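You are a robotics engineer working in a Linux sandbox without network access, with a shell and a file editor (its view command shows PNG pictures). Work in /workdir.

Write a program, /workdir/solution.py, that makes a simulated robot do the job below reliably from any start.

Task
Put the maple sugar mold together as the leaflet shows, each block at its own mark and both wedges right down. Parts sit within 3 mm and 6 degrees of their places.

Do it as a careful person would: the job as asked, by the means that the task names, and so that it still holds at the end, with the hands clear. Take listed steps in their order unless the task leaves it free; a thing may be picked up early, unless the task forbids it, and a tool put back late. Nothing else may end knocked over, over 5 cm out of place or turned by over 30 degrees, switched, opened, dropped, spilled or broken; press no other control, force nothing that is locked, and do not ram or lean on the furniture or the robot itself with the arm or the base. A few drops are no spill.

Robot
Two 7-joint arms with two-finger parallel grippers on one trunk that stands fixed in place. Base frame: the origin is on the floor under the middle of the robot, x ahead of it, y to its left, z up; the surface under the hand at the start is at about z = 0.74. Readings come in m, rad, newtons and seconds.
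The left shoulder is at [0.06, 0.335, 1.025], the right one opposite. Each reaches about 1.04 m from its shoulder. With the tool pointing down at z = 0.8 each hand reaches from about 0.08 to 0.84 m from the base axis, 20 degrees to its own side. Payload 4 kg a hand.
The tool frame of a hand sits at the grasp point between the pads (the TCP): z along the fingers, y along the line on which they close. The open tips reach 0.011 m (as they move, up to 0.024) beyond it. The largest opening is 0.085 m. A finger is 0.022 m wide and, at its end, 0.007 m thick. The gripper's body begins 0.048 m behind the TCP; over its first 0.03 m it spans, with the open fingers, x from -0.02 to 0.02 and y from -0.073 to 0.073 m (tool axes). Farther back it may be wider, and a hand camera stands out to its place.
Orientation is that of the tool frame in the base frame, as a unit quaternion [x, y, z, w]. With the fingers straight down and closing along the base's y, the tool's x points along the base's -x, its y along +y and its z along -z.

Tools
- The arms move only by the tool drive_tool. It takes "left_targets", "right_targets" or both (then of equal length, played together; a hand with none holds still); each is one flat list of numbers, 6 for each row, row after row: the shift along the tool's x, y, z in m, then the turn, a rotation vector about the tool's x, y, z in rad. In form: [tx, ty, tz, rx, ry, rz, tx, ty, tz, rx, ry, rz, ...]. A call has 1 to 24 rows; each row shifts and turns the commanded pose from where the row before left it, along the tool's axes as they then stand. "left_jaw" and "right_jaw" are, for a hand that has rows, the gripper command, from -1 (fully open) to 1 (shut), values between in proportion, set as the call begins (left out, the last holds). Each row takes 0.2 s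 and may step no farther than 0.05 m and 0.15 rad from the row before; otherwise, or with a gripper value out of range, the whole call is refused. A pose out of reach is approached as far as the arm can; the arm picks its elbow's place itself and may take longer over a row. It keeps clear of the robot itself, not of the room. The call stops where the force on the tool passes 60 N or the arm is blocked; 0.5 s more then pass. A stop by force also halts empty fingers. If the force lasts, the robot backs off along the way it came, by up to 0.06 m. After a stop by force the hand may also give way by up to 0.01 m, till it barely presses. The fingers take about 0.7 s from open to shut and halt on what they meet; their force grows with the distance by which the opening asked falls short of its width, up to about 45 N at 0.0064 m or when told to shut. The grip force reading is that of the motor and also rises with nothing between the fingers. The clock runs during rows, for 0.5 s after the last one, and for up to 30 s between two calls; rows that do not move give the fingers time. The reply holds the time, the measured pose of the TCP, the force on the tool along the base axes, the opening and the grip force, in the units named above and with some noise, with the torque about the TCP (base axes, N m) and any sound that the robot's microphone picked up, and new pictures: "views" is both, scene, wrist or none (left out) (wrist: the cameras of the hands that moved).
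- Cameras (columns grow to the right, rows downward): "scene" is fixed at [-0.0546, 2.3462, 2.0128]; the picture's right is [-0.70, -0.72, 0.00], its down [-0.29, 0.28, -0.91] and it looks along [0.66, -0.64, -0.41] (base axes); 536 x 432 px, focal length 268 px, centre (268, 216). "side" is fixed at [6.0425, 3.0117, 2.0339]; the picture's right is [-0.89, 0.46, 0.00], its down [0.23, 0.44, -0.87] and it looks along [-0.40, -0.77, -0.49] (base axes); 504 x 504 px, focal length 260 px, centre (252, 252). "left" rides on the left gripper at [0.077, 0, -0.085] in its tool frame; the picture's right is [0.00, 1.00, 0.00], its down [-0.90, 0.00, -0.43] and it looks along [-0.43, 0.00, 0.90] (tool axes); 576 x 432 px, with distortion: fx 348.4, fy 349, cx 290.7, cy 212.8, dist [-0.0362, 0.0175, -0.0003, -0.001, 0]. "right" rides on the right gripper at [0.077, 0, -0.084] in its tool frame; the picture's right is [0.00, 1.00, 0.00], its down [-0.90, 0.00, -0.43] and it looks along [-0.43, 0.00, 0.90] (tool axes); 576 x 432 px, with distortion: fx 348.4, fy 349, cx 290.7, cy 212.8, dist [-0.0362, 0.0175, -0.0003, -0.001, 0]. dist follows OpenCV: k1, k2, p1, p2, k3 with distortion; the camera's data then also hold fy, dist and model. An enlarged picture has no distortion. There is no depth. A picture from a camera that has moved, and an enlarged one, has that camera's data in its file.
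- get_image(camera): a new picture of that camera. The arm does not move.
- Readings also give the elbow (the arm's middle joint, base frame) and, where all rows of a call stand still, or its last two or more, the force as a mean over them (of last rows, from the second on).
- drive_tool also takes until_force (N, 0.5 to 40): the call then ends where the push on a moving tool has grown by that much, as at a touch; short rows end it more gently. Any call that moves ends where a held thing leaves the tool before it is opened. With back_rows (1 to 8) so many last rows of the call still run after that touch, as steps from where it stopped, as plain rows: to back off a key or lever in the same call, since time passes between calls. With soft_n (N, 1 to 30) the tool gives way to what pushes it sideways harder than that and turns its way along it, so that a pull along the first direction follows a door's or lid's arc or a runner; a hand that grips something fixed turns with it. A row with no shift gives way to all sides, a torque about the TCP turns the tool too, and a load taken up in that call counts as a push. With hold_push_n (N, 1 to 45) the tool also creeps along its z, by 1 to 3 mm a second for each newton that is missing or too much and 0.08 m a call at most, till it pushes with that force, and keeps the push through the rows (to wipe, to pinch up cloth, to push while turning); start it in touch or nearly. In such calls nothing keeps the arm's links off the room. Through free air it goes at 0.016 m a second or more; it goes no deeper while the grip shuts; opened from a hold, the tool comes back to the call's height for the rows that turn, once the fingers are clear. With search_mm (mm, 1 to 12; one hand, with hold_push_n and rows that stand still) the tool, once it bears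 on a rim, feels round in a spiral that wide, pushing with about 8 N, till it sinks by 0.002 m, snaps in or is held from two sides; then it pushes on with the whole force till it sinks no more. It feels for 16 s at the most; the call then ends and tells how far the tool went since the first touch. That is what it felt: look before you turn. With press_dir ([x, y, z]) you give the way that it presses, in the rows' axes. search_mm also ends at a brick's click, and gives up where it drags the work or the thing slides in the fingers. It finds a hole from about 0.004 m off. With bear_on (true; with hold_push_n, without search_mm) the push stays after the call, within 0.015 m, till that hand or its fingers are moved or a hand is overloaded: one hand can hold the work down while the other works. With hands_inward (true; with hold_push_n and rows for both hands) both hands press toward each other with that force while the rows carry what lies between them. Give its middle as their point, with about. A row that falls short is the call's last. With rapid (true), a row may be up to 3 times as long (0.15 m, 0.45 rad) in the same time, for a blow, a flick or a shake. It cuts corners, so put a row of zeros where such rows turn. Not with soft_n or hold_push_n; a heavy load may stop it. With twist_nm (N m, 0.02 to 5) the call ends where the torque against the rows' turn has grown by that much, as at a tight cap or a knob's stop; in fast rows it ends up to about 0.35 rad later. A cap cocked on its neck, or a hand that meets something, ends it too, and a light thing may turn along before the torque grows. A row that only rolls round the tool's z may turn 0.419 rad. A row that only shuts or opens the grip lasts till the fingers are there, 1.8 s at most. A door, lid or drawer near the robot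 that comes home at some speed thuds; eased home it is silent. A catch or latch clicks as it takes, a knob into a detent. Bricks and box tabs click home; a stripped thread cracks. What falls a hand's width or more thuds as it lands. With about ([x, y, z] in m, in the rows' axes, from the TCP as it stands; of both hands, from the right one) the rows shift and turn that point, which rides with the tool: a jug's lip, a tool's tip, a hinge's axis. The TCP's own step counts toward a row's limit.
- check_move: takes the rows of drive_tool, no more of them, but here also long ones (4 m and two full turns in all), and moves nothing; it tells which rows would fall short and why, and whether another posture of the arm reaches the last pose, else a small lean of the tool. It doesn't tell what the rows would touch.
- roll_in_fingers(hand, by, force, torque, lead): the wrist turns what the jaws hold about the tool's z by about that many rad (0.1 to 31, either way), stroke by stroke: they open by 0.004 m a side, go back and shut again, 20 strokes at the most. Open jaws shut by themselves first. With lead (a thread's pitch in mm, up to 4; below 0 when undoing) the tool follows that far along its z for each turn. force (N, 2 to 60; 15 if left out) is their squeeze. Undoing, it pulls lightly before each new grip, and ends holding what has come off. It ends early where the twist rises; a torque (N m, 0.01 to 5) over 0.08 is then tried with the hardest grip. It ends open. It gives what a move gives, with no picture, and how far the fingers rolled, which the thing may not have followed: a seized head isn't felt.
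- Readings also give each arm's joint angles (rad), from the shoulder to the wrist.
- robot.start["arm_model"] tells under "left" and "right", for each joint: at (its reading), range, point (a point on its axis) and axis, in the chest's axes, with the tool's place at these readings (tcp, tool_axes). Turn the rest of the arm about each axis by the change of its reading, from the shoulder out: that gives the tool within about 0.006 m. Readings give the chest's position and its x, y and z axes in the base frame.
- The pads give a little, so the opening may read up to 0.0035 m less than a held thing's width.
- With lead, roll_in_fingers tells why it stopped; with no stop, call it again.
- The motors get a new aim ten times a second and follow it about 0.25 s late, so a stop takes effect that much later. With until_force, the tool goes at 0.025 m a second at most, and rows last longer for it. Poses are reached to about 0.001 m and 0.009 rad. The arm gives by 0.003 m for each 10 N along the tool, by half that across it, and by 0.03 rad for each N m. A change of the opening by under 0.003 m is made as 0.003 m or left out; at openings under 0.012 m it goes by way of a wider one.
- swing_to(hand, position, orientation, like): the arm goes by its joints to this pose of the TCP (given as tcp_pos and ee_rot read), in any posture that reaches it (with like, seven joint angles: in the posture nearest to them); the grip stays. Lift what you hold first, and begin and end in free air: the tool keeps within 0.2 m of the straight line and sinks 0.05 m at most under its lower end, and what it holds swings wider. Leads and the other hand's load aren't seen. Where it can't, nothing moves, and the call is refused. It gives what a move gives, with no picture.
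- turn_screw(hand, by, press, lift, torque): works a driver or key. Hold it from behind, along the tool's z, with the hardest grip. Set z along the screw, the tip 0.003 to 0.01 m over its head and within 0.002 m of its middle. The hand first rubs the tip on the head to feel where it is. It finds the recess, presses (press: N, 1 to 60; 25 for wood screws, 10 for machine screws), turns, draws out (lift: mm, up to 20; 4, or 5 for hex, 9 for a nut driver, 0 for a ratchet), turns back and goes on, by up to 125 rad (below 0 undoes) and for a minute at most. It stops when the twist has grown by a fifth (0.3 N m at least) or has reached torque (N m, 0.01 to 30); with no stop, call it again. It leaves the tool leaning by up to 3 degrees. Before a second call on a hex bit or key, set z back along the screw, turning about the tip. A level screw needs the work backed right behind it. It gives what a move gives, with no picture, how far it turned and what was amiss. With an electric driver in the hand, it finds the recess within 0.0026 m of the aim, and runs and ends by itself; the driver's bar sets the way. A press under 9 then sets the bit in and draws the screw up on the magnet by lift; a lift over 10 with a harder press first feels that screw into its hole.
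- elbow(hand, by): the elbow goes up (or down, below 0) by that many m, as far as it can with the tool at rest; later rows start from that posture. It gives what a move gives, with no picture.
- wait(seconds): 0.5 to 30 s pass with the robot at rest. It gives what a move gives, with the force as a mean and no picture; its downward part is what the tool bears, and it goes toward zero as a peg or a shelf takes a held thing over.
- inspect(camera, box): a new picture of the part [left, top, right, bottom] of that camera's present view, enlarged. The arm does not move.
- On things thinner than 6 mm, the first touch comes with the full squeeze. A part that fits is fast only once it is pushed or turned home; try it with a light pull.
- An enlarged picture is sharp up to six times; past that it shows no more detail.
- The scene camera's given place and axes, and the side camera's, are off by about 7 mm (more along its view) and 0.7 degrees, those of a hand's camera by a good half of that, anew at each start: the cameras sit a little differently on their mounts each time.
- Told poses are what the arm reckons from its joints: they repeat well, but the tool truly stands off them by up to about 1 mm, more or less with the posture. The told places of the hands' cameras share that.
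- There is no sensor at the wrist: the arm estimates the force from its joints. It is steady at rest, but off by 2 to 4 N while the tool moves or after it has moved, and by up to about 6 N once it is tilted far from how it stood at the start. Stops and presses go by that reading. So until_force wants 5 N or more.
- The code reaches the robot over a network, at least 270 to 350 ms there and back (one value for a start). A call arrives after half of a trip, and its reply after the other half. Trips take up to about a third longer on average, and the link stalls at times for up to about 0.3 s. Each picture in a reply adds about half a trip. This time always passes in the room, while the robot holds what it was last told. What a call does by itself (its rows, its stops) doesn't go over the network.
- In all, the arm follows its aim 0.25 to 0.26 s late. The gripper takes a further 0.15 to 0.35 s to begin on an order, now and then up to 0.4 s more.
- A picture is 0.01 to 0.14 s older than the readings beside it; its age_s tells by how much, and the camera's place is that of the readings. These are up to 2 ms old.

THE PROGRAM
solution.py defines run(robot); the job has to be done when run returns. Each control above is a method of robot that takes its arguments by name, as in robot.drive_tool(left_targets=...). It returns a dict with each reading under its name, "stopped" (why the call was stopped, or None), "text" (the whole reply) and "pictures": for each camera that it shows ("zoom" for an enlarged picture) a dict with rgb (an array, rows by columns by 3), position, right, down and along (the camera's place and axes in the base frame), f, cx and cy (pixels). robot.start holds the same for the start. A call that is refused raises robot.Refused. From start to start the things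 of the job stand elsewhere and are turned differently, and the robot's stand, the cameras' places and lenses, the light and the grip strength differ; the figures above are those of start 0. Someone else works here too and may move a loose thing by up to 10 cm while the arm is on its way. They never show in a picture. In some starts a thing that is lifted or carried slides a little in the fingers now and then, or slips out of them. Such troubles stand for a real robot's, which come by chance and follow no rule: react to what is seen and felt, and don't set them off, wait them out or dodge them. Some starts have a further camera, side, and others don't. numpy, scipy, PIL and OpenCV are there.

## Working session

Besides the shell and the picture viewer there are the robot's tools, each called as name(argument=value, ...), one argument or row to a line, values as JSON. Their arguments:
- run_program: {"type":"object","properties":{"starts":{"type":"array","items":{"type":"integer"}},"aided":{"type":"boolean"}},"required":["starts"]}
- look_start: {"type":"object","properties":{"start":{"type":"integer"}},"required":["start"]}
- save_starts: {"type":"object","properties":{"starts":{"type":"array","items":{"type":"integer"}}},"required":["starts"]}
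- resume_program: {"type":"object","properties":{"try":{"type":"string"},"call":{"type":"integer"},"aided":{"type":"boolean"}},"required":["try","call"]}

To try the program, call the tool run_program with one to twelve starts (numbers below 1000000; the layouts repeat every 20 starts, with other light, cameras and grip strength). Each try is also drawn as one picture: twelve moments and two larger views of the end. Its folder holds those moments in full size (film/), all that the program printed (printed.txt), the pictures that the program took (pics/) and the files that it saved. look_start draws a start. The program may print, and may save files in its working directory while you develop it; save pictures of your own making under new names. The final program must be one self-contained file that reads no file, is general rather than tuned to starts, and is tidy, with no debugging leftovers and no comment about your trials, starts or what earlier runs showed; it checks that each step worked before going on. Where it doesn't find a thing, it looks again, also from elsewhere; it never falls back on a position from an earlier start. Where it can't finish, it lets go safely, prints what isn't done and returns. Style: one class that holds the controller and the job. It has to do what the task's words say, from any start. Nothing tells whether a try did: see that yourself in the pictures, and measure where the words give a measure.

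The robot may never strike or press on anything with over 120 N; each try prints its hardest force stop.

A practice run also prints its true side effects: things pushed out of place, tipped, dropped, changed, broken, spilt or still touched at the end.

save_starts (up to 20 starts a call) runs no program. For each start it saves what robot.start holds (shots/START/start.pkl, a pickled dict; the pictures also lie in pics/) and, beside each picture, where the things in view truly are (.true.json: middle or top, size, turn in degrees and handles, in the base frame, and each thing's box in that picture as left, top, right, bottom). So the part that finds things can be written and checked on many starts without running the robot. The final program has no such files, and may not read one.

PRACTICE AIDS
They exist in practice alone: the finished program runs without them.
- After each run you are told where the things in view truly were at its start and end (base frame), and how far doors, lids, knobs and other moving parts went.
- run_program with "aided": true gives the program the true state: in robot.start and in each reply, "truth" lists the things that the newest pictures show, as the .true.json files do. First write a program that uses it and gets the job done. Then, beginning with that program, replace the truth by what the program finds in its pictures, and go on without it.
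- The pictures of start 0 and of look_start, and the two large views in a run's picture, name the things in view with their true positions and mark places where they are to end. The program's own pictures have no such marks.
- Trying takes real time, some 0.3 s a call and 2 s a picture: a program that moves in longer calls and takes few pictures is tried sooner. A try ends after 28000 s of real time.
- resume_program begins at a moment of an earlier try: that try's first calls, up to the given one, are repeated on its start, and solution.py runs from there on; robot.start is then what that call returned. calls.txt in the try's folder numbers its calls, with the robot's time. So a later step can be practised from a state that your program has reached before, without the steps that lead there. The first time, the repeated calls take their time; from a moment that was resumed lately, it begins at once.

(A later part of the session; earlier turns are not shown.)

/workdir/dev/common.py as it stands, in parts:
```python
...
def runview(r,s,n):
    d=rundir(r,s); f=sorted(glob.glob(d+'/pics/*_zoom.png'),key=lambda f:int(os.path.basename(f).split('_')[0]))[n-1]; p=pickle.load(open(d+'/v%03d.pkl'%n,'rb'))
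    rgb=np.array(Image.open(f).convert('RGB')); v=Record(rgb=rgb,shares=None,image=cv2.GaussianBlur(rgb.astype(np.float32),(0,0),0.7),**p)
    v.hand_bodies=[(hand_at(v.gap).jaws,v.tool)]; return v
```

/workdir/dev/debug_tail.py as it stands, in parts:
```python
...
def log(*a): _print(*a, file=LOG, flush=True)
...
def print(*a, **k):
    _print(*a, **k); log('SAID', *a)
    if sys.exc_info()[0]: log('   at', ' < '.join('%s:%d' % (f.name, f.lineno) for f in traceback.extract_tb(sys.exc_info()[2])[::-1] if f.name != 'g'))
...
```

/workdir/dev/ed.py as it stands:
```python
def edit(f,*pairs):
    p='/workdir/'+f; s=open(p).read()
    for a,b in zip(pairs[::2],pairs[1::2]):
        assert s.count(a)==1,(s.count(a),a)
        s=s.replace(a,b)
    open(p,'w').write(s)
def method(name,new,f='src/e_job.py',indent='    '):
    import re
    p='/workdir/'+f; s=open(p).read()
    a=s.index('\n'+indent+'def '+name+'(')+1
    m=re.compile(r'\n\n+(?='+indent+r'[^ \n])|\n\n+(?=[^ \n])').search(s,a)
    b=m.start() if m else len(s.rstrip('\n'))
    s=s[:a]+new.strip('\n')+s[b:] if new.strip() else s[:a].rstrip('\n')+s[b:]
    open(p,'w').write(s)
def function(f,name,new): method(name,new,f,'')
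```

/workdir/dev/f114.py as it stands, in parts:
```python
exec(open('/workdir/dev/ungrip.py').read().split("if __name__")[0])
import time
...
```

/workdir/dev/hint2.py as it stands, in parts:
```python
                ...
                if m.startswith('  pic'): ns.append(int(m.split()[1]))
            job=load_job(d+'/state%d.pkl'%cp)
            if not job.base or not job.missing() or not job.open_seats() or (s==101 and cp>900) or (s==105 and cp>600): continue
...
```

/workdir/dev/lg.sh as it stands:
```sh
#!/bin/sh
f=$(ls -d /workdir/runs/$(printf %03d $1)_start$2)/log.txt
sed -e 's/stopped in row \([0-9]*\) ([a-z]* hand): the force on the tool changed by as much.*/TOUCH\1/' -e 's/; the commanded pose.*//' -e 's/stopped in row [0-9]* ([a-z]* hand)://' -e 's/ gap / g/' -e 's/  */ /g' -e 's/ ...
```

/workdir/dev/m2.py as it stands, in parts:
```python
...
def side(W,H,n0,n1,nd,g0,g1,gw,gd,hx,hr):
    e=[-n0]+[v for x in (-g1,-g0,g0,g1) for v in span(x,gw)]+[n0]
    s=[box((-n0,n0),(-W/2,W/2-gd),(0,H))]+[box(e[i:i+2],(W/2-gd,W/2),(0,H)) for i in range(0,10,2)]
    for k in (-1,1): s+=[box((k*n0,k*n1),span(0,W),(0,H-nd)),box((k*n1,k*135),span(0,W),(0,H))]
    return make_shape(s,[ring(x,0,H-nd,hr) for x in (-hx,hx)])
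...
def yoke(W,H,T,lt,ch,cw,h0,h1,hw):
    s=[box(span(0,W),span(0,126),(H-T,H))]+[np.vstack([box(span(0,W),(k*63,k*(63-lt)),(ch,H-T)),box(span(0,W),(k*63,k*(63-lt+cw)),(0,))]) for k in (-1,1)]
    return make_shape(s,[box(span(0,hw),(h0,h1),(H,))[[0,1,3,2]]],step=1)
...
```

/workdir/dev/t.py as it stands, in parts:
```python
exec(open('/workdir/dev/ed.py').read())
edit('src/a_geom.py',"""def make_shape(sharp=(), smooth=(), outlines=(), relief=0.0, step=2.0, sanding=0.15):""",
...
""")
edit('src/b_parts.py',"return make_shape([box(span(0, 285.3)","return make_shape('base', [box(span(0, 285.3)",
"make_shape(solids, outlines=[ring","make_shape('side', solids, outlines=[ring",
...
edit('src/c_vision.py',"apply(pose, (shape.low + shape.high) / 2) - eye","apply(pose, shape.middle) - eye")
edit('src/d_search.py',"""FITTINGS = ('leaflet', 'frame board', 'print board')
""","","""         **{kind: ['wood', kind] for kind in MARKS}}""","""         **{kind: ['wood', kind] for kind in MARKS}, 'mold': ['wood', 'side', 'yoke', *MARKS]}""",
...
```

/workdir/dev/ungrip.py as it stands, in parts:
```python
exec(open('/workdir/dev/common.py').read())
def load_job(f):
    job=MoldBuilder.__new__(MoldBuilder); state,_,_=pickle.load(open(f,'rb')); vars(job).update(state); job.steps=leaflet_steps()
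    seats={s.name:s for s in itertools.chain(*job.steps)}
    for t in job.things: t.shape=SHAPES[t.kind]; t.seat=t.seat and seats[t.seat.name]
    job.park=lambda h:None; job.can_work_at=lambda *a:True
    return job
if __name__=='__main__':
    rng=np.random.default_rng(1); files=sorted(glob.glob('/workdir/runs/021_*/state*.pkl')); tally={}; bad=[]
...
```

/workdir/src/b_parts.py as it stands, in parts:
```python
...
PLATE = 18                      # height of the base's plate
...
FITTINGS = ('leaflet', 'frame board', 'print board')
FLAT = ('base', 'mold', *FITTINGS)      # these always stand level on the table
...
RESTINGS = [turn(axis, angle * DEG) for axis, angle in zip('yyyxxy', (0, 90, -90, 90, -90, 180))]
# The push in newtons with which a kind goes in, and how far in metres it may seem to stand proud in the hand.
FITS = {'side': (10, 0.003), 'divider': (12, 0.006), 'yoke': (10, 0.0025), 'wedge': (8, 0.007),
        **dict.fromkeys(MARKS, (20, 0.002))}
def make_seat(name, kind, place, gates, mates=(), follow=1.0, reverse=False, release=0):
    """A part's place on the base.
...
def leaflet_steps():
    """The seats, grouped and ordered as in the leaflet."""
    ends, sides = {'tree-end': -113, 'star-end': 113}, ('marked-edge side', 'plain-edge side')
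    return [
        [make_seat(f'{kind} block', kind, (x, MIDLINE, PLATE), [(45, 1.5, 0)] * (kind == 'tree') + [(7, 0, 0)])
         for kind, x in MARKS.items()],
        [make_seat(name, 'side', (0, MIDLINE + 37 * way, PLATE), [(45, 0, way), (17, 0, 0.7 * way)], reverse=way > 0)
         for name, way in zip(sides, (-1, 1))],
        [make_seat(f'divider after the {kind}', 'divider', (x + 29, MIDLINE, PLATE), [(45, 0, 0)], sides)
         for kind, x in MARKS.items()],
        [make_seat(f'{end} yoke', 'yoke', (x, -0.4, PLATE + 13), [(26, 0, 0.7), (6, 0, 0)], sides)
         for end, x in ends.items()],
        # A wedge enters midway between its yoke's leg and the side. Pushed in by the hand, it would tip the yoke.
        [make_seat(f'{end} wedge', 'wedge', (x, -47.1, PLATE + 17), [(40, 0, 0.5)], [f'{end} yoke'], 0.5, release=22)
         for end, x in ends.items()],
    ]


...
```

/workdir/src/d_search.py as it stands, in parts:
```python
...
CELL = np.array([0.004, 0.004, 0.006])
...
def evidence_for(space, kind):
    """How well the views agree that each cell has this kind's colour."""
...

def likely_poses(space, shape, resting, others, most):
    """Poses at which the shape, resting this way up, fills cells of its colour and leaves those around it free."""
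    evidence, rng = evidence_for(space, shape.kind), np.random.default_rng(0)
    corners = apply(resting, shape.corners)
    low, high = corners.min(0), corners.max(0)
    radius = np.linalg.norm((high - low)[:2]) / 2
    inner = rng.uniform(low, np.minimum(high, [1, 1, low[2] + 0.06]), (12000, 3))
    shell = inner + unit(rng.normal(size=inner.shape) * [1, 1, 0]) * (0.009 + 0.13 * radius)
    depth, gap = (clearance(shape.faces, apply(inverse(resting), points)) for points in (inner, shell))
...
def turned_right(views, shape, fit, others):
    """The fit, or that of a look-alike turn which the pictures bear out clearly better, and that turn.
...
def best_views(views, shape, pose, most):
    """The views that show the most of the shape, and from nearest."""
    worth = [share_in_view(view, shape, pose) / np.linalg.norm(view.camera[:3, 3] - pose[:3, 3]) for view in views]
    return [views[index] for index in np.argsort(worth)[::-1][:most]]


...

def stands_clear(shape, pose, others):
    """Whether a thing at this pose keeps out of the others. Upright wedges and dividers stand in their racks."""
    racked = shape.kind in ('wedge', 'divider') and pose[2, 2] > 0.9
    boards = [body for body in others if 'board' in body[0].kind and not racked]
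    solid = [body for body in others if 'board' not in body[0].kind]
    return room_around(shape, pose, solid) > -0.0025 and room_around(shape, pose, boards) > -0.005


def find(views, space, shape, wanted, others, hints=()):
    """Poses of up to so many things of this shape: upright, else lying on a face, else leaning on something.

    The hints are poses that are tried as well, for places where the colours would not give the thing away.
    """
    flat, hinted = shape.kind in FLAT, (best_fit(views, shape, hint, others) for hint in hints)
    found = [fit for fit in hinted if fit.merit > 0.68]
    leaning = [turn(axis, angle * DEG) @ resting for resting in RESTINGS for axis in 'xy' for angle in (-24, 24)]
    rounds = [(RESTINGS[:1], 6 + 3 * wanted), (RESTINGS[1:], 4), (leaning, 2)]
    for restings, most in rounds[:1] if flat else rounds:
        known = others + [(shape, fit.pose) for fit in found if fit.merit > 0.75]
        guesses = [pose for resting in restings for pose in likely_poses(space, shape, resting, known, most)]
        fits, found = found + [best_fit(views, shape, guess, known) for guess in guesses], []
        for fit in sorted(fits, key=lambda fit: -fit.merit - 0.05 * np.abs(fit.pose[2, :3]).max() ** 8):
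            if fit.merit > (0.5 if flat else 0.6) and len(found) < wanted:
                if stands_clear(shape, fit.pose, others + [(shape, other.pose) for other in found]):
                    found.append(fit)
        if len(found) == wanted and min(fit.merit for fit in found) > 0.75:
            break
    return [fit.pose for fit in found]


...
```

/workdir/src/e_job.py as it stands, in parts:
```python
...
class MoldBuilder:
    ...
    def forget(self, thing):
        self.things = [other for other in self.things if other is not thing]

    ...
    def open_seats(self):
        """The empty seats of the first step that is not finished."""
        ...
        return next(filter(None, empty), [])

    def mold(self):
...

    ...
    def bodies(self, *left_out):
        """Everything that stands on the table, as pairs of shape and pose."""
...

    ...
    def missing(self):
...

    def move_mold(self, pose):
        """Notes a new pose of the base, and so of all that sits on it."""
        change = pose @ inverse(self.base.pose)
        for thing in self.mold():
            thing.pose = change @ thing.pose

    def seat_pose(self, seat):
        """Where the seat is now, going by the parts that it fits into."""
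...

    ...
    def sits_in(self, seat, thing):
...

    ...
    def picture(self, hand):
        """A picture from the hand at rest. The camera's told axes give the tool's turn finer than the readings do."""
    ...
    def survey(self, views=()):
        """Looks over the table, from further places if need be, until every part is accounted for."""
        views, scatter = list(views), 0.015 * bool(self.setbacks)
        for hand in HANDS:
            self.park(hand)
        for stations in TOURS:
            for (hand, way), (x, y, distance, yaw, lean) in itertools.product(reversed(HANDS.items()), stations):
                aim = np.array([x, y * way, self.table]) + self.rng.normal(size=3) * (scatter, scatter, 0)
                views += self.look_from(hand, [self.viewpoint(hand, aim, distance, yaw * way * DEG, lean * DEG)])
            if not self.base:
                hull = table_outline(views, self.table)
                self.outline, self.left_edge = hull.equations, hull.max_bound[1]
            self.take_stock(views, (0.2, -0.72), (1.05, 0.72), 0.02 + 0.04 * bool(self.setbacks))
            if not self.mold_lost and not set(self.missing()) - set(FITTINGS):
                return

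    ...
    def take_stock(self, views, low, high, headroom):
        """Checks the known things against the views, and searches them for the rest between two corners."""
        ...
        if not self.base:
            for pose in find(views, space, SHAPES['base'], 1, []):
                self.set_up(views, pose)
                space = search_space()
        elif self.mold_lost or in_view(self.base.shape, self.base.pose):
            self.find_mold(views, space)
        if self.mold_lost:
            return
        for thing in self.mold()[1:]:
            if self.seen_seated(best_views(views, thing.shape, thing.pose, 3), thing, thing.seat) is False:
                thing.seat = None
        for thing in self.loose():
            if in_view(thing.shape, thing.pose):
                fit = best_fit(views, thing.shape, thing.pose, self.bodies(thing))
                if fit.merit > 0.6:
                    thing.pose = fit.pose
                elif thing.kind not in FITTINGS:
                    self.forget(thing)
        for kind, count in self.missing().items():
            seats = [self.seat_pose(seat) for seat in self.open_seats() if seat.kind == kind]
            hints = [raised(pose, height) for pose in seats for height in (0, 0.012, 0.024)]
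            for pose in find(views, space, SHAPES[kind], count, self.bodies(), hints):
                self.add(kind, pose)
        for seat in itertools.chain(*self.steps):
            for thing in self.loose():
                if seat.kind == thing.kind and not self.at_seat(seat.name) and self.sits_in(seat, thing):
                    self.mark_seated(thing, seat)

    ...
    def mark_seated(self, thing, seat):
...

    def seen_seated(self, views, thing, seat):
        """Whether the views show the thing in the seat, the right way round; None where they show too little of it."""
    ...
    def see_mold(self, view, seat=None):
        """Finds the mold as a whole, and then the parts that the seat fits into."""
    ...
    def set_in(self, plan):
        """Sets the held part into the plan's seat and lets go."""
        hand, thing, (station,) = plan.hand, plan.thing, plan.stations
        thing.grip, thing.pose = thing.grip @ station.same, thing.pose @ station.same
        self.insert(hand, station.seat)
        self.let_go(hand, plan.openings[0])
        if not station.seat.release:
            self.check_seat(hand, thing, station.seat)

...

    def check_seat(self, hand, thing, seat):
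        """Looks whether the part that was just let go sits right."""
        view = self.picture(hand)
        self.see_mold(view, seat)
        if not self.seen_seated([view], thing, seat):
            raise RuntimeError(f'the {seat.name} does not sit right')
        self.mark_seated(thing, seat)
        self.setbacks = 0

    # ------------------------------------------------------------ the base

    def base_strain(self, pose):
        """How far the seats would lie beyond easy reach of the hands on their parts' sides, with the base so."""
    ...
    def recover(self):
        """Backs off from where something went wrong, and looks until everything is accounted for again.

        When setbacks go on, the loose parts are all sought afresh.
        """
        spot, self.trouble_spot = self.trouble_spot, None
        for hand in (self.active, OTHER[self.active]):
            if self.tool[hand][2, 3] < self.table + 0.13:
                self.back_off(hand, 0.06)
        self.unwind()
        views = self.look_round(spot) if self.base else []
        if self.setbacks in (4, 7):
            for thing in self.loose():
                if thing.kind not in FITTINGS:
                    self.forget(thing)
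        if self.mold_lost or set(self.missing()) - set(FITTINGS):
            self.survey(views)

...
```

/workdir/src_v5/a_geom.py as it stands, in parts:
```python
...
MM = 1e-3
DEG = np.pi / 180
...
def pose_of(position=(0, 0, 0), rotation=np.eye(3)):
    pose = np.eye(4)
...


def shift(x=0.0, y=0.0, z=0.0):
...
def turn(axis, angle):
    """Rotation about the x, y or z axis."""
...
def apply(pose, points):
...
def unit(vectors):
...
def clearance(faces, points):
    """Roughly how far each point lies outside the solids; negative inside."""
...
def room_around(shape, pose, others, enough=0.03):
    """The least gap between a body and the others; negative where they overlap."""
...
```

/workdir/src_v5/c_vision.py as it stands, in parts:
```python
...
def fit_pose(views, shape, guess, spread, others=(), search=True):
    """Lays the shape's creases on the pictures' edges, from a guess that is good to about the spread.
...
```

View /workdir/pics/t.jpg

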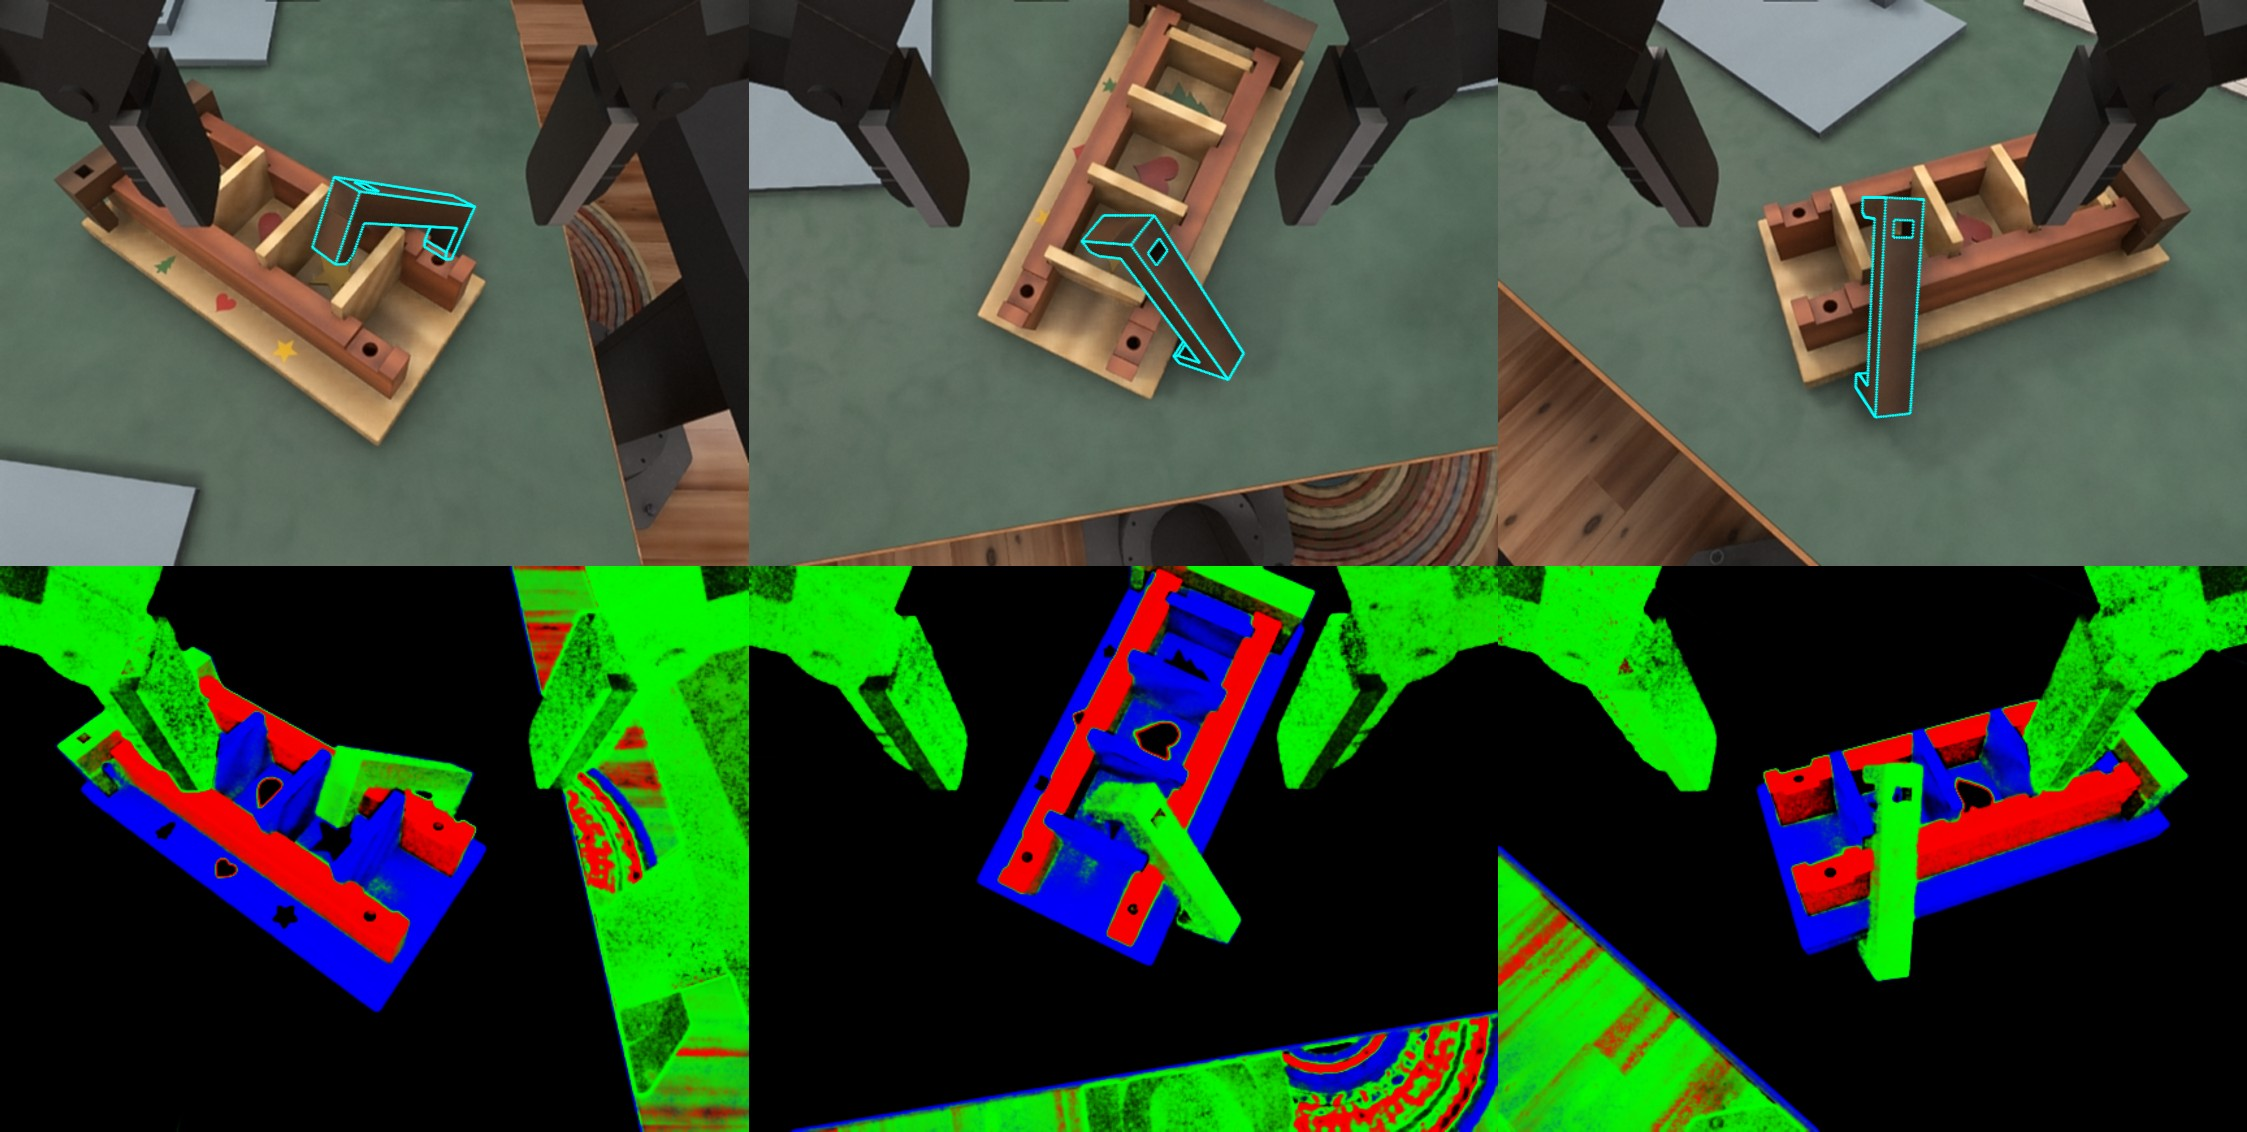

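```bash
cd /workdir && cp -r src src_v6 && cat > dev/refind.py <<'E'
import sys
SRC=sys.argv[1]
exec(open('/workdir/dev/ungrip.py').read().split("if __name__")[0].replace("exec(open('/workdir/dev/common.py').read())","exec(open('/workdir/dev/common.py').read().replace('/workdir/src/','/workdir/'+SRC+'/'))"))
import time
from multiprocessing import Pool
cases=[]
for d in sorted(glob.glob('/workdir/runs/02[57]_start*')):
    r,s=int(d.split('/')[-1][:3]),int(d.split('start')[-1].split('_')[0]); Ls=open(d+'/log.txt').read().split('\n')
    for i,l in enumerate(Ls):
        if l=='RECOVER':
            cp=int(Ls[i-1].split()[1]); ns=[]
            for m in Ls[i:]:
                if m.startswith('STOCK'): break
                if m.startswith('  pic'): ns.append(int(m.split()[1]))
            if (s==101 and cp>900) or (s==105 and cp>500) or (s==114 and cp>830) or (s==118 and cp>510) or len(ns)<2: continue
            cases.append((d,r,s,cp,ns))
def one(c):
    d,r,s,cp,ns=c; job=load_job(d+'/state%d.pkl'%cp)
    if not job.base: return ''
    V=[runview(r,s,n) for n in ns]; p=job.trouble_spot; before={id(t):(t.pose,t.seat) for t in job.things}; keep=list(job.things); t0=time.process_time()
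    job.take_stock(V,p[:2]-.22,p[:2]+.22,.07)
    new=[(t.kind,*(apply(t.pose,t.shape.middle)*1e3).round().astype(int).tolist(),'tilt',round(np.arccos(np.abs(t.pose[2,:3]).max())/DEG),t.seat and 'S') for t in job.things if id(t) not in before or bool(before[id(t)][1])!=bool(t.seat)]
    return ' '.join(map(str,(r,s,cp,list(job.missing()),*(' '.join(map(str,filter(None,n))) for n in new),'%.0fs'%(time.process_time()-t0))))
if __name__=='__main__':
    cv2.setNumThreads(1)
    with Pool(int(sys.argv[2])) as P_:
        for l in P_.imap(one,cases): print(l,flush=True)
E
nproc; python - <<'E'
exec(open('dev/ed.py').read())
function('src/d_search.py','likely_poses','''
def likely_poses(space, shape, resting, tilt, others, most):
    """Poses at which the shape fills cells of its colour and leaves those around it free.

    It rests this way up, give or take the tilt.
    """
    evidence, rng = evidence_for(space, shape.kind), np.random.default_rng(0)
    corners = apply(resting, shape.corners)
    low, high = corners.min(0), corners.max(0)
    radius = np.linalg.norm((high - low)[:2]) / 2
    inner = rng.uniform(low, np.minimum(high, [1, 1, low[2] + 0.06]), (12000, 3))
    shell = inner + unit(rng.normal(size=inner.shape) * [1, 1, 0]) * (0.009 + 0.13 * radius)
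    depth, gap = (clearance(shape.faces, apply(inverse(resting), points)) for points in (inner, shell))
    inner, shell = (points[(depth < -MM) & (gap > 0.003)][:100] for points in (inner, shell))
    anchor = inner[np.linalg.norm(inner - inner.mean(0), axis=1).argmin()]
    offsets = np.vstack([inner, shell]) - anchor
    weights = np.repeat([1, -0.7], len(inner)) / len(inner)

    def rotation(trials):
        return Rotation.from_euler('ZYX', trials[..., 3:]).as_matrix()

    def score(trials):
        points = offsets @ rotation(trials).transpose(0, 2, 1) + trials[:, None, :3]
        index = np.clip((points - space.low) / CELL + 0.5, 0, np.subtract(space.size, 1)).astype(np.int32)
        return evidence[tuple(np.moveaxis(index, 2, 0))] @ weights

    lowest = space.low[2] + anchor[2] - low[2]
    highest = lowest + (0 if shape.kind in FLAT else space.headroom)
    anchors = space.low + np.argwhere(evidence > 0.45) * CELL
    anchors = rng.permutation(anchors[(anchors[:, 2] > lowest - 0.004) & (anchors[:, 2] < highest + 0.004)])[:6000]
    for other, pose in others:
        anchors = anchors[clearance(other.faces, apply(inverse(pose), anchors)) > 0.002]
    if not len(anchors):
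        return []
    trials = np.c_[anchors[rng.integers(len(anchors), size=40000)], rng.uniform(-np.pi, np.pi, 40000),
                   rng.uniform(-tilt, tilt, (40000, 2))]
    trials = trials[np.argsort(-np.concatenate([score(batch) for batch in np.split(trials, 40)]))[:4000]]
    found, freedom = [], [1, 1, 0.4 + tilt, 1 / radius, tilt / radius, tilt / radius]
    while len(trials) and len(found) < 2 * most:
        best = trials[0]
        near = np.linalg.norm(trials[:, :2] - best[:2], axis=1) < 0.012 + 0.15 * radius
        trials = trials[~(near & (np.cos(trials[:, 3] - best[3]) > 0.85))]
        for step in np.repeat((0.008, 0.005, 0.003, 0.002), 4 if tilt else 1):
            around = np.vstack([best, best + rng.normal(size=(120, 6)) * step * freedom])
            around[:, 2] = np.clip(around[:, 2], lowest, highest)
            best = around[score(around).argmax()]
        if not any(np.linalg.norm(best[:2] - known[:2]) < 0.01 and np.cos(best[3] - known[3]) > 0.95
                   for _, known in found):
            found.append((score(best[None])[0], best))
    found.sort(key=lambda entry: -entry[0])
    return [pose_of(best[:3], rotation(best)) @ shift(*-anchor) @ resting for _, best in found[:most]]
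''')
function('src/d_search.py','stands_clear','''
def could_rest(shape, pose, others, floor):
    """Whether a thing at this pose bears on something and cuts into nothing. Wedges and dividers stand in racks."""
    racked = shape.kind in ('wedge', 'divider') and pose[2, 2] > 0.9
    boards = [body for body in others if 'board' in body[0].kind and not racked]
    solid = [body for body in others if 'board' not in body[0].kind]
    borne = apply(pose, shape.corners)[:, 2].min() < floor + 0.025 or room_around(shape, pose, others) < 0.005
    return borne and room_around(shape, pose, solid) > -0.0025 and room_around(shape, pose, boards) > -0.005
''')
edit('src/d_search.py',"""    leaning = [turn(axis, angle * DEG) @ resting for resting in RESTINGS for axis in 'xy' for angle in (-24, 24)]
    rounds = [(RESTINGS[:1], 6 + 3 * wanted), (RESTINGS[1:], 4), (leaning, 2)]
    for restings, most in rounds[:1] if flat else rounds:
""","""    rounds = [(RESTINGS[:1], 0, 6 + 3 * wanted), (RESTINGS[1:], 0, 4), (RESTINGS, 45 * DEG, 6)]
    for restings, tilt, most in rounds[:1] if flat else rounds:
""","likely_poses(space, shape, resting, known, most)]","likely_poses(space, shape, resting, tilt, known, most)]",
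"if stands_clear(shape, fit.pose, others + [(shape, other.pose) for other in found]):","if could_rest(shape, fit.pose, others + [(shape, other.pose) for other in found], space.low[2]):")
edit('src/e_job.py',"""        for thing in self.mold()[1:]:
            if self.seen_seated(best_views(views, thing.shape, thing.pose, 3), thing, thing.seat) is False:
                thing.seat = None
""","","""        for kind, count in self.missing().items():
            seats = [self.seat_pose(seat) for seat in self.open_seats() if seat.kind == kind]
""",'''        self.seek_missing(views, space)
        if not self.missing_parts():
            for thing in self.mold()[1:]:
                if self.left_its_seat(views, thing):
                    self.forget(thing)
        if self.missing_parts():
            self.seek_missing(views, space)

    def seek_missing(self, views, space):
        """Searches the views for what is missing. A loose part that turns out to sit in a seat counts as set in."""
        for kind, count in self.missing().items():
            seats = [self.seat_pose(seat) for seat in self.open_seats() if seat.kind == kind]
''')
edit('src/e_job.py',"""        if not self.missing_parts():
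            for thing in self.mold()[1:]:
                if self.left_its_seat(views, thing):
                    self.forget(thing)
        if self.missing_parts():
            self.seek_missing(views, space)
""","""        strays = [thing for thing in self.mold()[1:] if self.all_known() and self.left_its_seat(views, thing)]
        for thing in strays:
            self.forget(thing)
        if strays:
            self.seek_missing(views, space)
""","            if not self.mold_lost and not set(self.missing()) - set(FITTINGS):","            if self.all_known():",
"        if self.mold_lost or set(self.missing()) - set(FITTINGS):","        if not self.all_known():",
"    def move_mold(self, pose):",'''    def all_known(self):
        """Whether the mold and every part are accounted for."""
        return not self.mold_lost and set(self.missing()) <= set(FITTINGS)

    def move_mold(self, pose):''')
method('seen_seated','''
    def fit_in_seat(self, views, thing, seat):
        spread = [0.001, 0.001, 0.003, 0.01, 0.01, 0.01]
        return fit_pose(views, thing.shape, self.seat_pose(seat), spread, self.bodies(thing))

    def left_its_seat(self, views, thing):
        """Whether the views, which are taken from afar, clearly show a seated part to be gone or displaced."""
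        fit = self.fit_in_seat(best_views(views, thing.shape, thing.pose, 3), thing, thing.seat)
        shifted = np.abs(apply(fit.pose, thing.shape.middle) - apply(thing.pose, thing.shape.middle)).max() > 0.006
        return fit.count > 150 and (fit.support < 0.5 or shifted)
''')
method('check_seat','''
    def check_seat(self, hand, thing, seat):
        """Looks whether the part that was just let go sits in its seat, the right way round."""
        view = self.picture(hand)
        self.see_mold(view, seat)
        fit, _ = turned_right([view], thing.shape, self.fit_in_seat([view], thing, seat), self.bodies(thing))
        seen = Record(kind=thing.kind, shape=thing.shape, pose=fit.pose)
        if fit.count < 50 or fit.support < 0.62 or not self.sits_in(seat, seen):
            raise RuntimeError(f'the {seat.name} does not sit right')
        self.mark_seated(thing, seat)
        self.setbacks = 0
''')
edit('src/b_parts.py',"""        # A wedge enters midway between its yoke's leg and the side. Pushed in by the hand, it would tip the yoke.
        [make_seat(f'{end} wedge', 'wedge', (x, -47.1, PLATE + 17), [(40, 0, 0.5)], [f'{end} yoke'], 0.5, release=22)
         for end, x in ends.items()],
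""","""        # A wedge enters midway between its yoke's leg and the side. Pushed in by the hand, it would tip the yoke.
        [make_seat(f'{end} wedge', 'wedge', (x, -47.1, PLATE + 17), [(40, 0, 0.8), (31.5, 0, 0.5)], [f'{end} yoke'],
                   follow=0.5, release=22) for end, x in ends.items()],
""","'wedge': (8, 0.007),","'wedge': (8, 0.002),")
E
grep -n "reached\|proud" src/e_job.py | head; dev/lg.sh 27 115 | awk '/SEATED star-end yoke|SEATED tree-end yoke/{n++} n==2' | head -14 | cut -c1-160
```

```text
2
776:        thing, (push, proud) = self.held[hand], FITS[seat.kind]
781:        def reached(floor):
784:            return heights.mean() < max(floor, 0) + proud and np.ptp(heights) < 0.004
798:                if reached(floor):
802:                    if reached(floor):
820:            raise RuntimeError(f'the {seat.name} cannot be reached')
SEATED star-end yoke
CHECKPOINT 434
CHOOSE wedge left ['tree-end wedge'] cost 1.33 tip [0. -0. 46.5] dir [0. -0. -1.] w 22 [44. 32.] lean [0. 0.] of 3294 0.1s
 drive t762 l 13 err [-0.69 0.1 -2.97 -0.02 -0.04 -0.01] F [-0.4 0.8 -0.5] g44.0 q [-0.2 0.9 -0.6 1.1 0.5 1.3 -0.4] est -0.1 el [0.38 0.39 1.29] 
 pic 91 left
 see wedge 0.90 110 n2 [-0.39 0.74 -0.37 0.15 -0.12 -1.11]
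 drive t766 l 4 err [-0.36 -0.39 -1.9 -0.05 0.31 -0.05] F [-1.1 0.4 -1.1] g44.0 
 drive t767 l 1 err [-0.36 -0.39 -1.9 -0.05 0.31 0.07] F [-1. 0.4 -1.1] g44.0 
 pic 92 left
 see wedge 0.90 110 n1 [-0.14 -0.35 -0.35 0.18 0.12 0.07]
 drive t770 l 1 err [-0.44 0.28 -1.54 -0.24 0.19 -0.12] F [-1. 0.3 -0.9] g44.0 
 drive t771 l 1 err [0.66 -0.22 -0.24 -0.24 0.19 -0.12] F [-0.5 0.9 -0.2] g44.0 
 drive t773 l 8 err [0.18 -0. -0.74 -0.01 0.08 -0.01] F [-0.2 0.4 -1.1] g44.0 uf9 
 drive t775 l 1 err [0.15 -0. -0.29 -0.01 0.06 -0. ] F [-0.1 0.5 -1. ] g22.0 
```

```bash
cd /workdir && cat dev/make.sh && cat dev/debug_tail.py && wc -l src/*.py && cat dev/refind.py
```

```text
#!/bin/sh
# make.sh [final | run start call]
cd /workdir; cat src/[a-e]_*.py > solution.py
if [ "$1" != final ]; then
  cat dev/debug_tail.py >> solution.py
  if [ -n "$3" ]; then echo "RESUME = '/workdir/runs/$(printf %03d $1)_start$2/state$3.pkl'" >> solution.py; else echo "RESUME = None" >> solution.py; fi
fi
python -m py_compile solution.py && wc -l solution.py


# ======== development only
import pickle, time, traceback, sys
np.set_printoptions(precision=2, suppress=True, linewidth=200)
K6 = np.array([1e3] * 3 + [1 / DEG] * 3)
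LOG = open('log.txt', 'w')
def log(*a): _print(*a, file=LOG, flush=True)
_print = print
def print(*a, **k):
    _print(*a, **k); log('SAID', *a)
    if sys.exc_info()[0]: log('   at', ' < '.join('%s:%d' % (f.name, f.lineno) for f in traceback.extract_tb(sys.exc_info()[2])[::-1] if f.name != 'g'))
STATE = Record(n=0, calls=0, view=None, job=None, depth=0, drops=0)
def wrap_method(name, before=None, after=None):
    f = getattr(MoldBuilder, name)
    def g(self, *a, **k):
        if before: before(self, *a, **k)
        t = time.process_time()
        r = f(self, *a, **k)
        if after: after(self, r, time.process_time() - t, *a, **k)
        return r
    setattr(MoldBuilder, name, g)
def snap(self):
    v = STATE.view
    if v is not None:
        pickle.dump(dict(camera=v.camera, tool=v.tool, focal=v.focal, centre=v.centre, hand=v.hand, gap=STATE.gap, mount=self.mount[v.hand],
                         bodies=[(t.kind, t.pose.copy(), t.seat.name if t.seat else None) for t in self.things]), open('v%03d.pkl' % v.n, 'wb'))
def after_picture(self, v, dt, hand):
    STATE.n += 1; v.n = STATE.n; STATE.view = v; STATE.gap = self.gap(hand); snap(self)
    log('  pic', v.n, hand)
wrap_method('picture', after=after_picture)
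_fit = fit_pose
FITLOG = []
def fit_pose(views, shape, guess, spread, others=(), search=True):
    r = _fit(views, shape, guess, spread, others, search)
    STATE.lastfit = r
    if STATE.depth == 0: FITLOG.append((shape.kind, r))
    return r
def before_see(self, *a): FITLOG.clear(); STATE.before = {id(t): t.pose for t in self.things}
def after_see(self, r, dt, view, thing=None, *a):
    snap(self)
    t = thing if hasattr(thing, 'shape') else self.base
    f = next((f for k, f in FITLOG if np.allclose(f.pose, t.pose, atol=1e-7)), FITLOG[0][1])
    mates = [(k, '%.2f' % g.support, g.count) for k, g in FITLOG if k != 'mold'] if t is self.base else ''
    log('    see', t.kind, '%.2f' % f.support, f.count, 'n%d' % len(FITLOG), twist_between(STATE.before[id(t)], t.pose) * K6, *[' '.join(map(str, m)) for m in mates])
for _n in ('see_thing', 'see_held', 'see_mold'): wrap_method(_n, before_see, after_see)
def quiet(self, *a): STATE.depth += 1; STATE.before = {id(t): t.pose for t in self.things}; STATE.keep = list(self.things)
def loud(self, r, dt, *a):
    STATE.depth -= 1; snap(self)
    log('STOCK %.0fs' % dt, 'missing', self.missing(), 'lost', self.mold_lost, 'table %.4f' % self.table)
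    for t in self.things:
        if id(t) not in STATE.before or max(apart(STATE.before[id(t)], t.pose) / np.array([.003, .06])) > 1:
            log('    +', t.kind, apply(t.pose, t.shape.middle) * 1e3, Rotation.from_matrix(t.pose[:3, :3]).as_euler('ZYX', True).round(0), t.seat.name if t.seat else '')
wrap_method('take_stock', quiet, loud)
def after_choose(self, p, dt, options):
    if p is None: return log('CHOOSE none of', len(options), '%.1fs' % dt)
    log('CHOOSE', describe(p), 'of', len(options), '%.1fs' % dt)
def describe(p):
    return ' '.join(map(str, (p.thing.kind, p.hand, [s.seat.name for s in p.stations if hasattr(s, 'seat')], 'cost %.2f' % p.cost, 'tip', (p.grasp @ shift(z=tip_depth(p.width)))[:3, 3] * 1e3, 'dir', p.grasp[:3, 2],
        'w %.0f' % (p.width * 1e3), np.round(np.array(p.openings) * 1e3), 'lean', np.round([np.arccos(-(s.pose @ p.grasp)[2, 2]) / DEG for s in p.stations]))))
wrap_method('choose', after=after_choose)
wrap_method('plan_pass', after=lambda self, r, dt, *a: log('PASS %.1fs' % dt, *((describe(r[0]), '\n   ->', describe(r[1]), '\n   at', r[2][:3, 3], [(r[2] @ p.grasp)[:3, 2] for p in r[:2]]) if r else ['none'])))
def after_sight(self, r, dt, hand, seat):
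    o = self.offset_from(seat, self.held[hand]) * 1e3; log('   offset', o.min(0), o.max(0))
wrap_method('sight', after=after_sight)
def after_seated(self, r, dt, t, s):
    snap(self); log('SEATED', s.name)
def after_seen(self, r, dt, views, t, s):
    f = STATE.lastfit; o = self.offset_from(s, Record(kind=t.kind, shape=t.shape, pose=f.pose)) * 1e3
    if not r or len(views) == 1 or not self.open_seats(): log('   check', s.name[-12:], r, '%.2f' % f.support, f.count, o.min(0).round(1), o.max(0).round(1))
wrap_method('seen_seated', after=after_seen)
wrap_method('mark_seated', after=after_seated)
for _n in ('recover', 'put_down', 'hand_over', 'survey', 'press_home'): wrap_method(_n, before=lambda self, *a, n=_n: log(n.upper()))
def after_aim(self, r, dt, hand, asked):
    R, k = self.readings, STATE.last
    e = np.linspace(SHOULDER['left'], R['left_elbow'], 10); d = np.linalg.norm(np.c_[e[:, 0] - .27, np.maximum(min(self.left_edge, 1) + .05 - e[:, 1], 0), np.maximum(e[:, 2] - 1.02, 0)], axis=1).min()
    STATE.rail = min(getattr(STATE, 'rail', 9), d)
    if 'blocked' in (R['stopped'] or ''): _print('BLOCKED', R['stopped'])
    log('  drive t%.0f' % R['t'], hand[0], len(k[hand + '_targets']) // 6, 'err', twist_between(asked, self.tool[hand]) * K6, 'F', np.array(R[hand + '_wrist_force']).round(1), 'gap %.1f' % (self.gap(hand) * 1e3), ('q %s est %.1f el %s' % (np.round(R[hand + '_joint angles'], 1), wrist_angles(hand, self.tool[hand])[2], np.round(R[hand + '_elbow'], 2))) if len(k[hand + '_targets']) > 36 and 'until_force' not in k else '',
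        'SEARCH' if 'search_mm' in k else 'uf%d' % k['until_force'] if 'until_force' in k else '', R['stopped'] or '', [l for l in R['text'].split('\n') if 'sound' in l.lower() or 'heard' in l.lower()] or '')
wrap_method('follow_aim', after=after_aim)
class Counting:
    def __init__(self, robot): self.robot = robot; self.start = robot.start; self.Refused = robot.Refused
    def __getattr__(self, name):
        def call(**k):
            STATE.calls += 1; STATE.last = k
            r = getattr(self.robot, name)(**k)
            if name == 'check_move' and 'fall short' in r['text']: log('  CHECK', r['text'][:6], r['text'][r['text'].find('('):][:200], 'of', len(list(k.values())[0]) // 6)
            if name == 'swing_to': log('  SWING', r['text'][:300])
            return r
        return call
def checkpoint(self, *a):
    log('CHECKPOINT', STATE.calls)
    state = {k: v for k, v in vars(self).items() if k not in ('robot', 'readings')}
    shapes = [vars(t).pop('shape') for t in self.things]
    pickle.dump((state, STATE.calls, STATE.n), open('state%d.pkl' % STATE.calls, 'wb'))
    for t, s in zip(self.things, shapes): t.shape = s
wrap_method('advance', before=checkpoint)
_drive = MoldBuilder.drive
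DICE = np.random.default_rng()
def dropping(self, hand, poses, gap=None, **options):
    t = self.held[hand]
    if DROPS and t and t.kind != 'base' and not self.held[OTHER[hand]] and sys._getframe(1).f_code.co_name == 'try_travel' and STATE.drops < DROPS[0] and DICE.random() < DROPS[1].get(t.kind, 0.15) and self.tool[hand][2, 3] < 0.9 and poses[-1][2, 3] < 0.9:
        STATE.drops += 1; k = DICE.integers(1, len(poses) + 1)
        _drive(self, hand, poses[:k]); log('DROP', t.kind, t.pose[:3, 3], k, len(poses)); _print('DROP', t.kind)
        _drive(self, hand, [self.aim[hand]], t.width + 0.012); _drive(self, hand, [self.aim[hand]], 0); raise RuntimeError('caught again')
    _drive(self, hand, poses, gap, **options)
MoldBuilder.drive = dropping
DROPS = None
def run(robot):
    robot = Counting(robot)
    if RESUME:
        job = MoldBuilder.__new__(MoldBuilder); job.robot = robot
        state, STATE.calls, STATE.n = pickle.load(open(RESUME, 'rb')); job.done = False; job.left_edge = 0.504; vars(job).update(state); job.steps = leaflet_steps()
        seats = {s.name: s for s in itertools.chain(*job.steps)}
        for t in job.things: t.shape = SHAPES[t.kind]; t.seat = t.seat and seats[t.seat.name]
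        job.note(robot.wait(seconds=0.5))
    else:
        job = MoldBuilder(robot)
    try:
        job.build()
    except Exception as e:
        log(traceback.format_exc()); print('CRASH', repr(e))
    print('seated', sum(bool(t.seat) for t in job.things), 't', job.readings['t'], 'cpu %.0f' % time.process_time(), 'rail %.2f edge %.2f' % (STATE.rail, job.left_edge))
  198 src/a_geom.py
  298 src/b_parts.py
  117 src/c_vision.py
  265 src/d_search.py
  970 src/e_job.py
 1848 total
import sys
SRC=sys.argv[1]
exec(open('/workdir/dev/ungrip.py').read().split("if __name__")[0].replace("exec(open('/workdir/dev/common.py').read())","exec(open('/workdir/dev/common.py').read().replace('/workdir/src/','/workdir/'+SRC+'/'))"))
import time
from multiprocessing import Pool
cases=[]
for d in sorted(glob.glob('/workdir/runs/02[57]_start*')):
    r,s=int(d.split('/')[-1][:3]),int(d.split('start')[-1].split('_')[0]); Ls=open(d+'/log.txt').read().split('\n')
    for i,l in enumerate(Ls):
        if l=='RECOVER':
            cp=int(Ls[i-1].split()[1]); ns=[]
            for m in Ls[i:]:
                if m.startswith('STOCK'): break
                if m.startswith('  pic'): ns.append(int(m.split()[1]))
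            if (s==101 and cp>900) or (s==105 and cp>500) or (s==114 and cp>830) or (s==118 and cp>510) or len(ns)<2: continue
            cases.append((d,r,s,cp,ns))
def one(c):
    d,r,s,cp,ns=c; job=load_job(d+'/state%d.pkl'%cp)
    if not job.base: return ''
    V=[runview(r,s,n) for n in ns]; p=job.trouble_spot; before={id(t):(t.pose,t.seat) for t in job.things}; keep=list(job.things); t0=time.process_time()
    job.take_stock(V,p[:2]-.22,p[:2]+.22,.07)
    new=[(t.kind,*(apply(t.pose,t.shape.middle)*1e3).round().astype(int).tolist(),'tilt',round(np.arccos(np.abs(t.pose[2,:3]).max())/DEG),t.seat and 'S') for t in job.things if id(t) not in before or bool(before[id(t)][1])!=bool(t.seat)]
    return ' '.join(map(str,(r,s,cp,list(job.missing()),*(' '.join(map(str,filter(None,n))) for n in new),'%.0fs'%(time.process_time()-t0))))
if __name__=='__main__':
    cv2.setNumThreads(1)
    with Pool(int(sys.argv[2])) as P_:
        for l in P_.imap(one,cases): print(l,flush=True)
```

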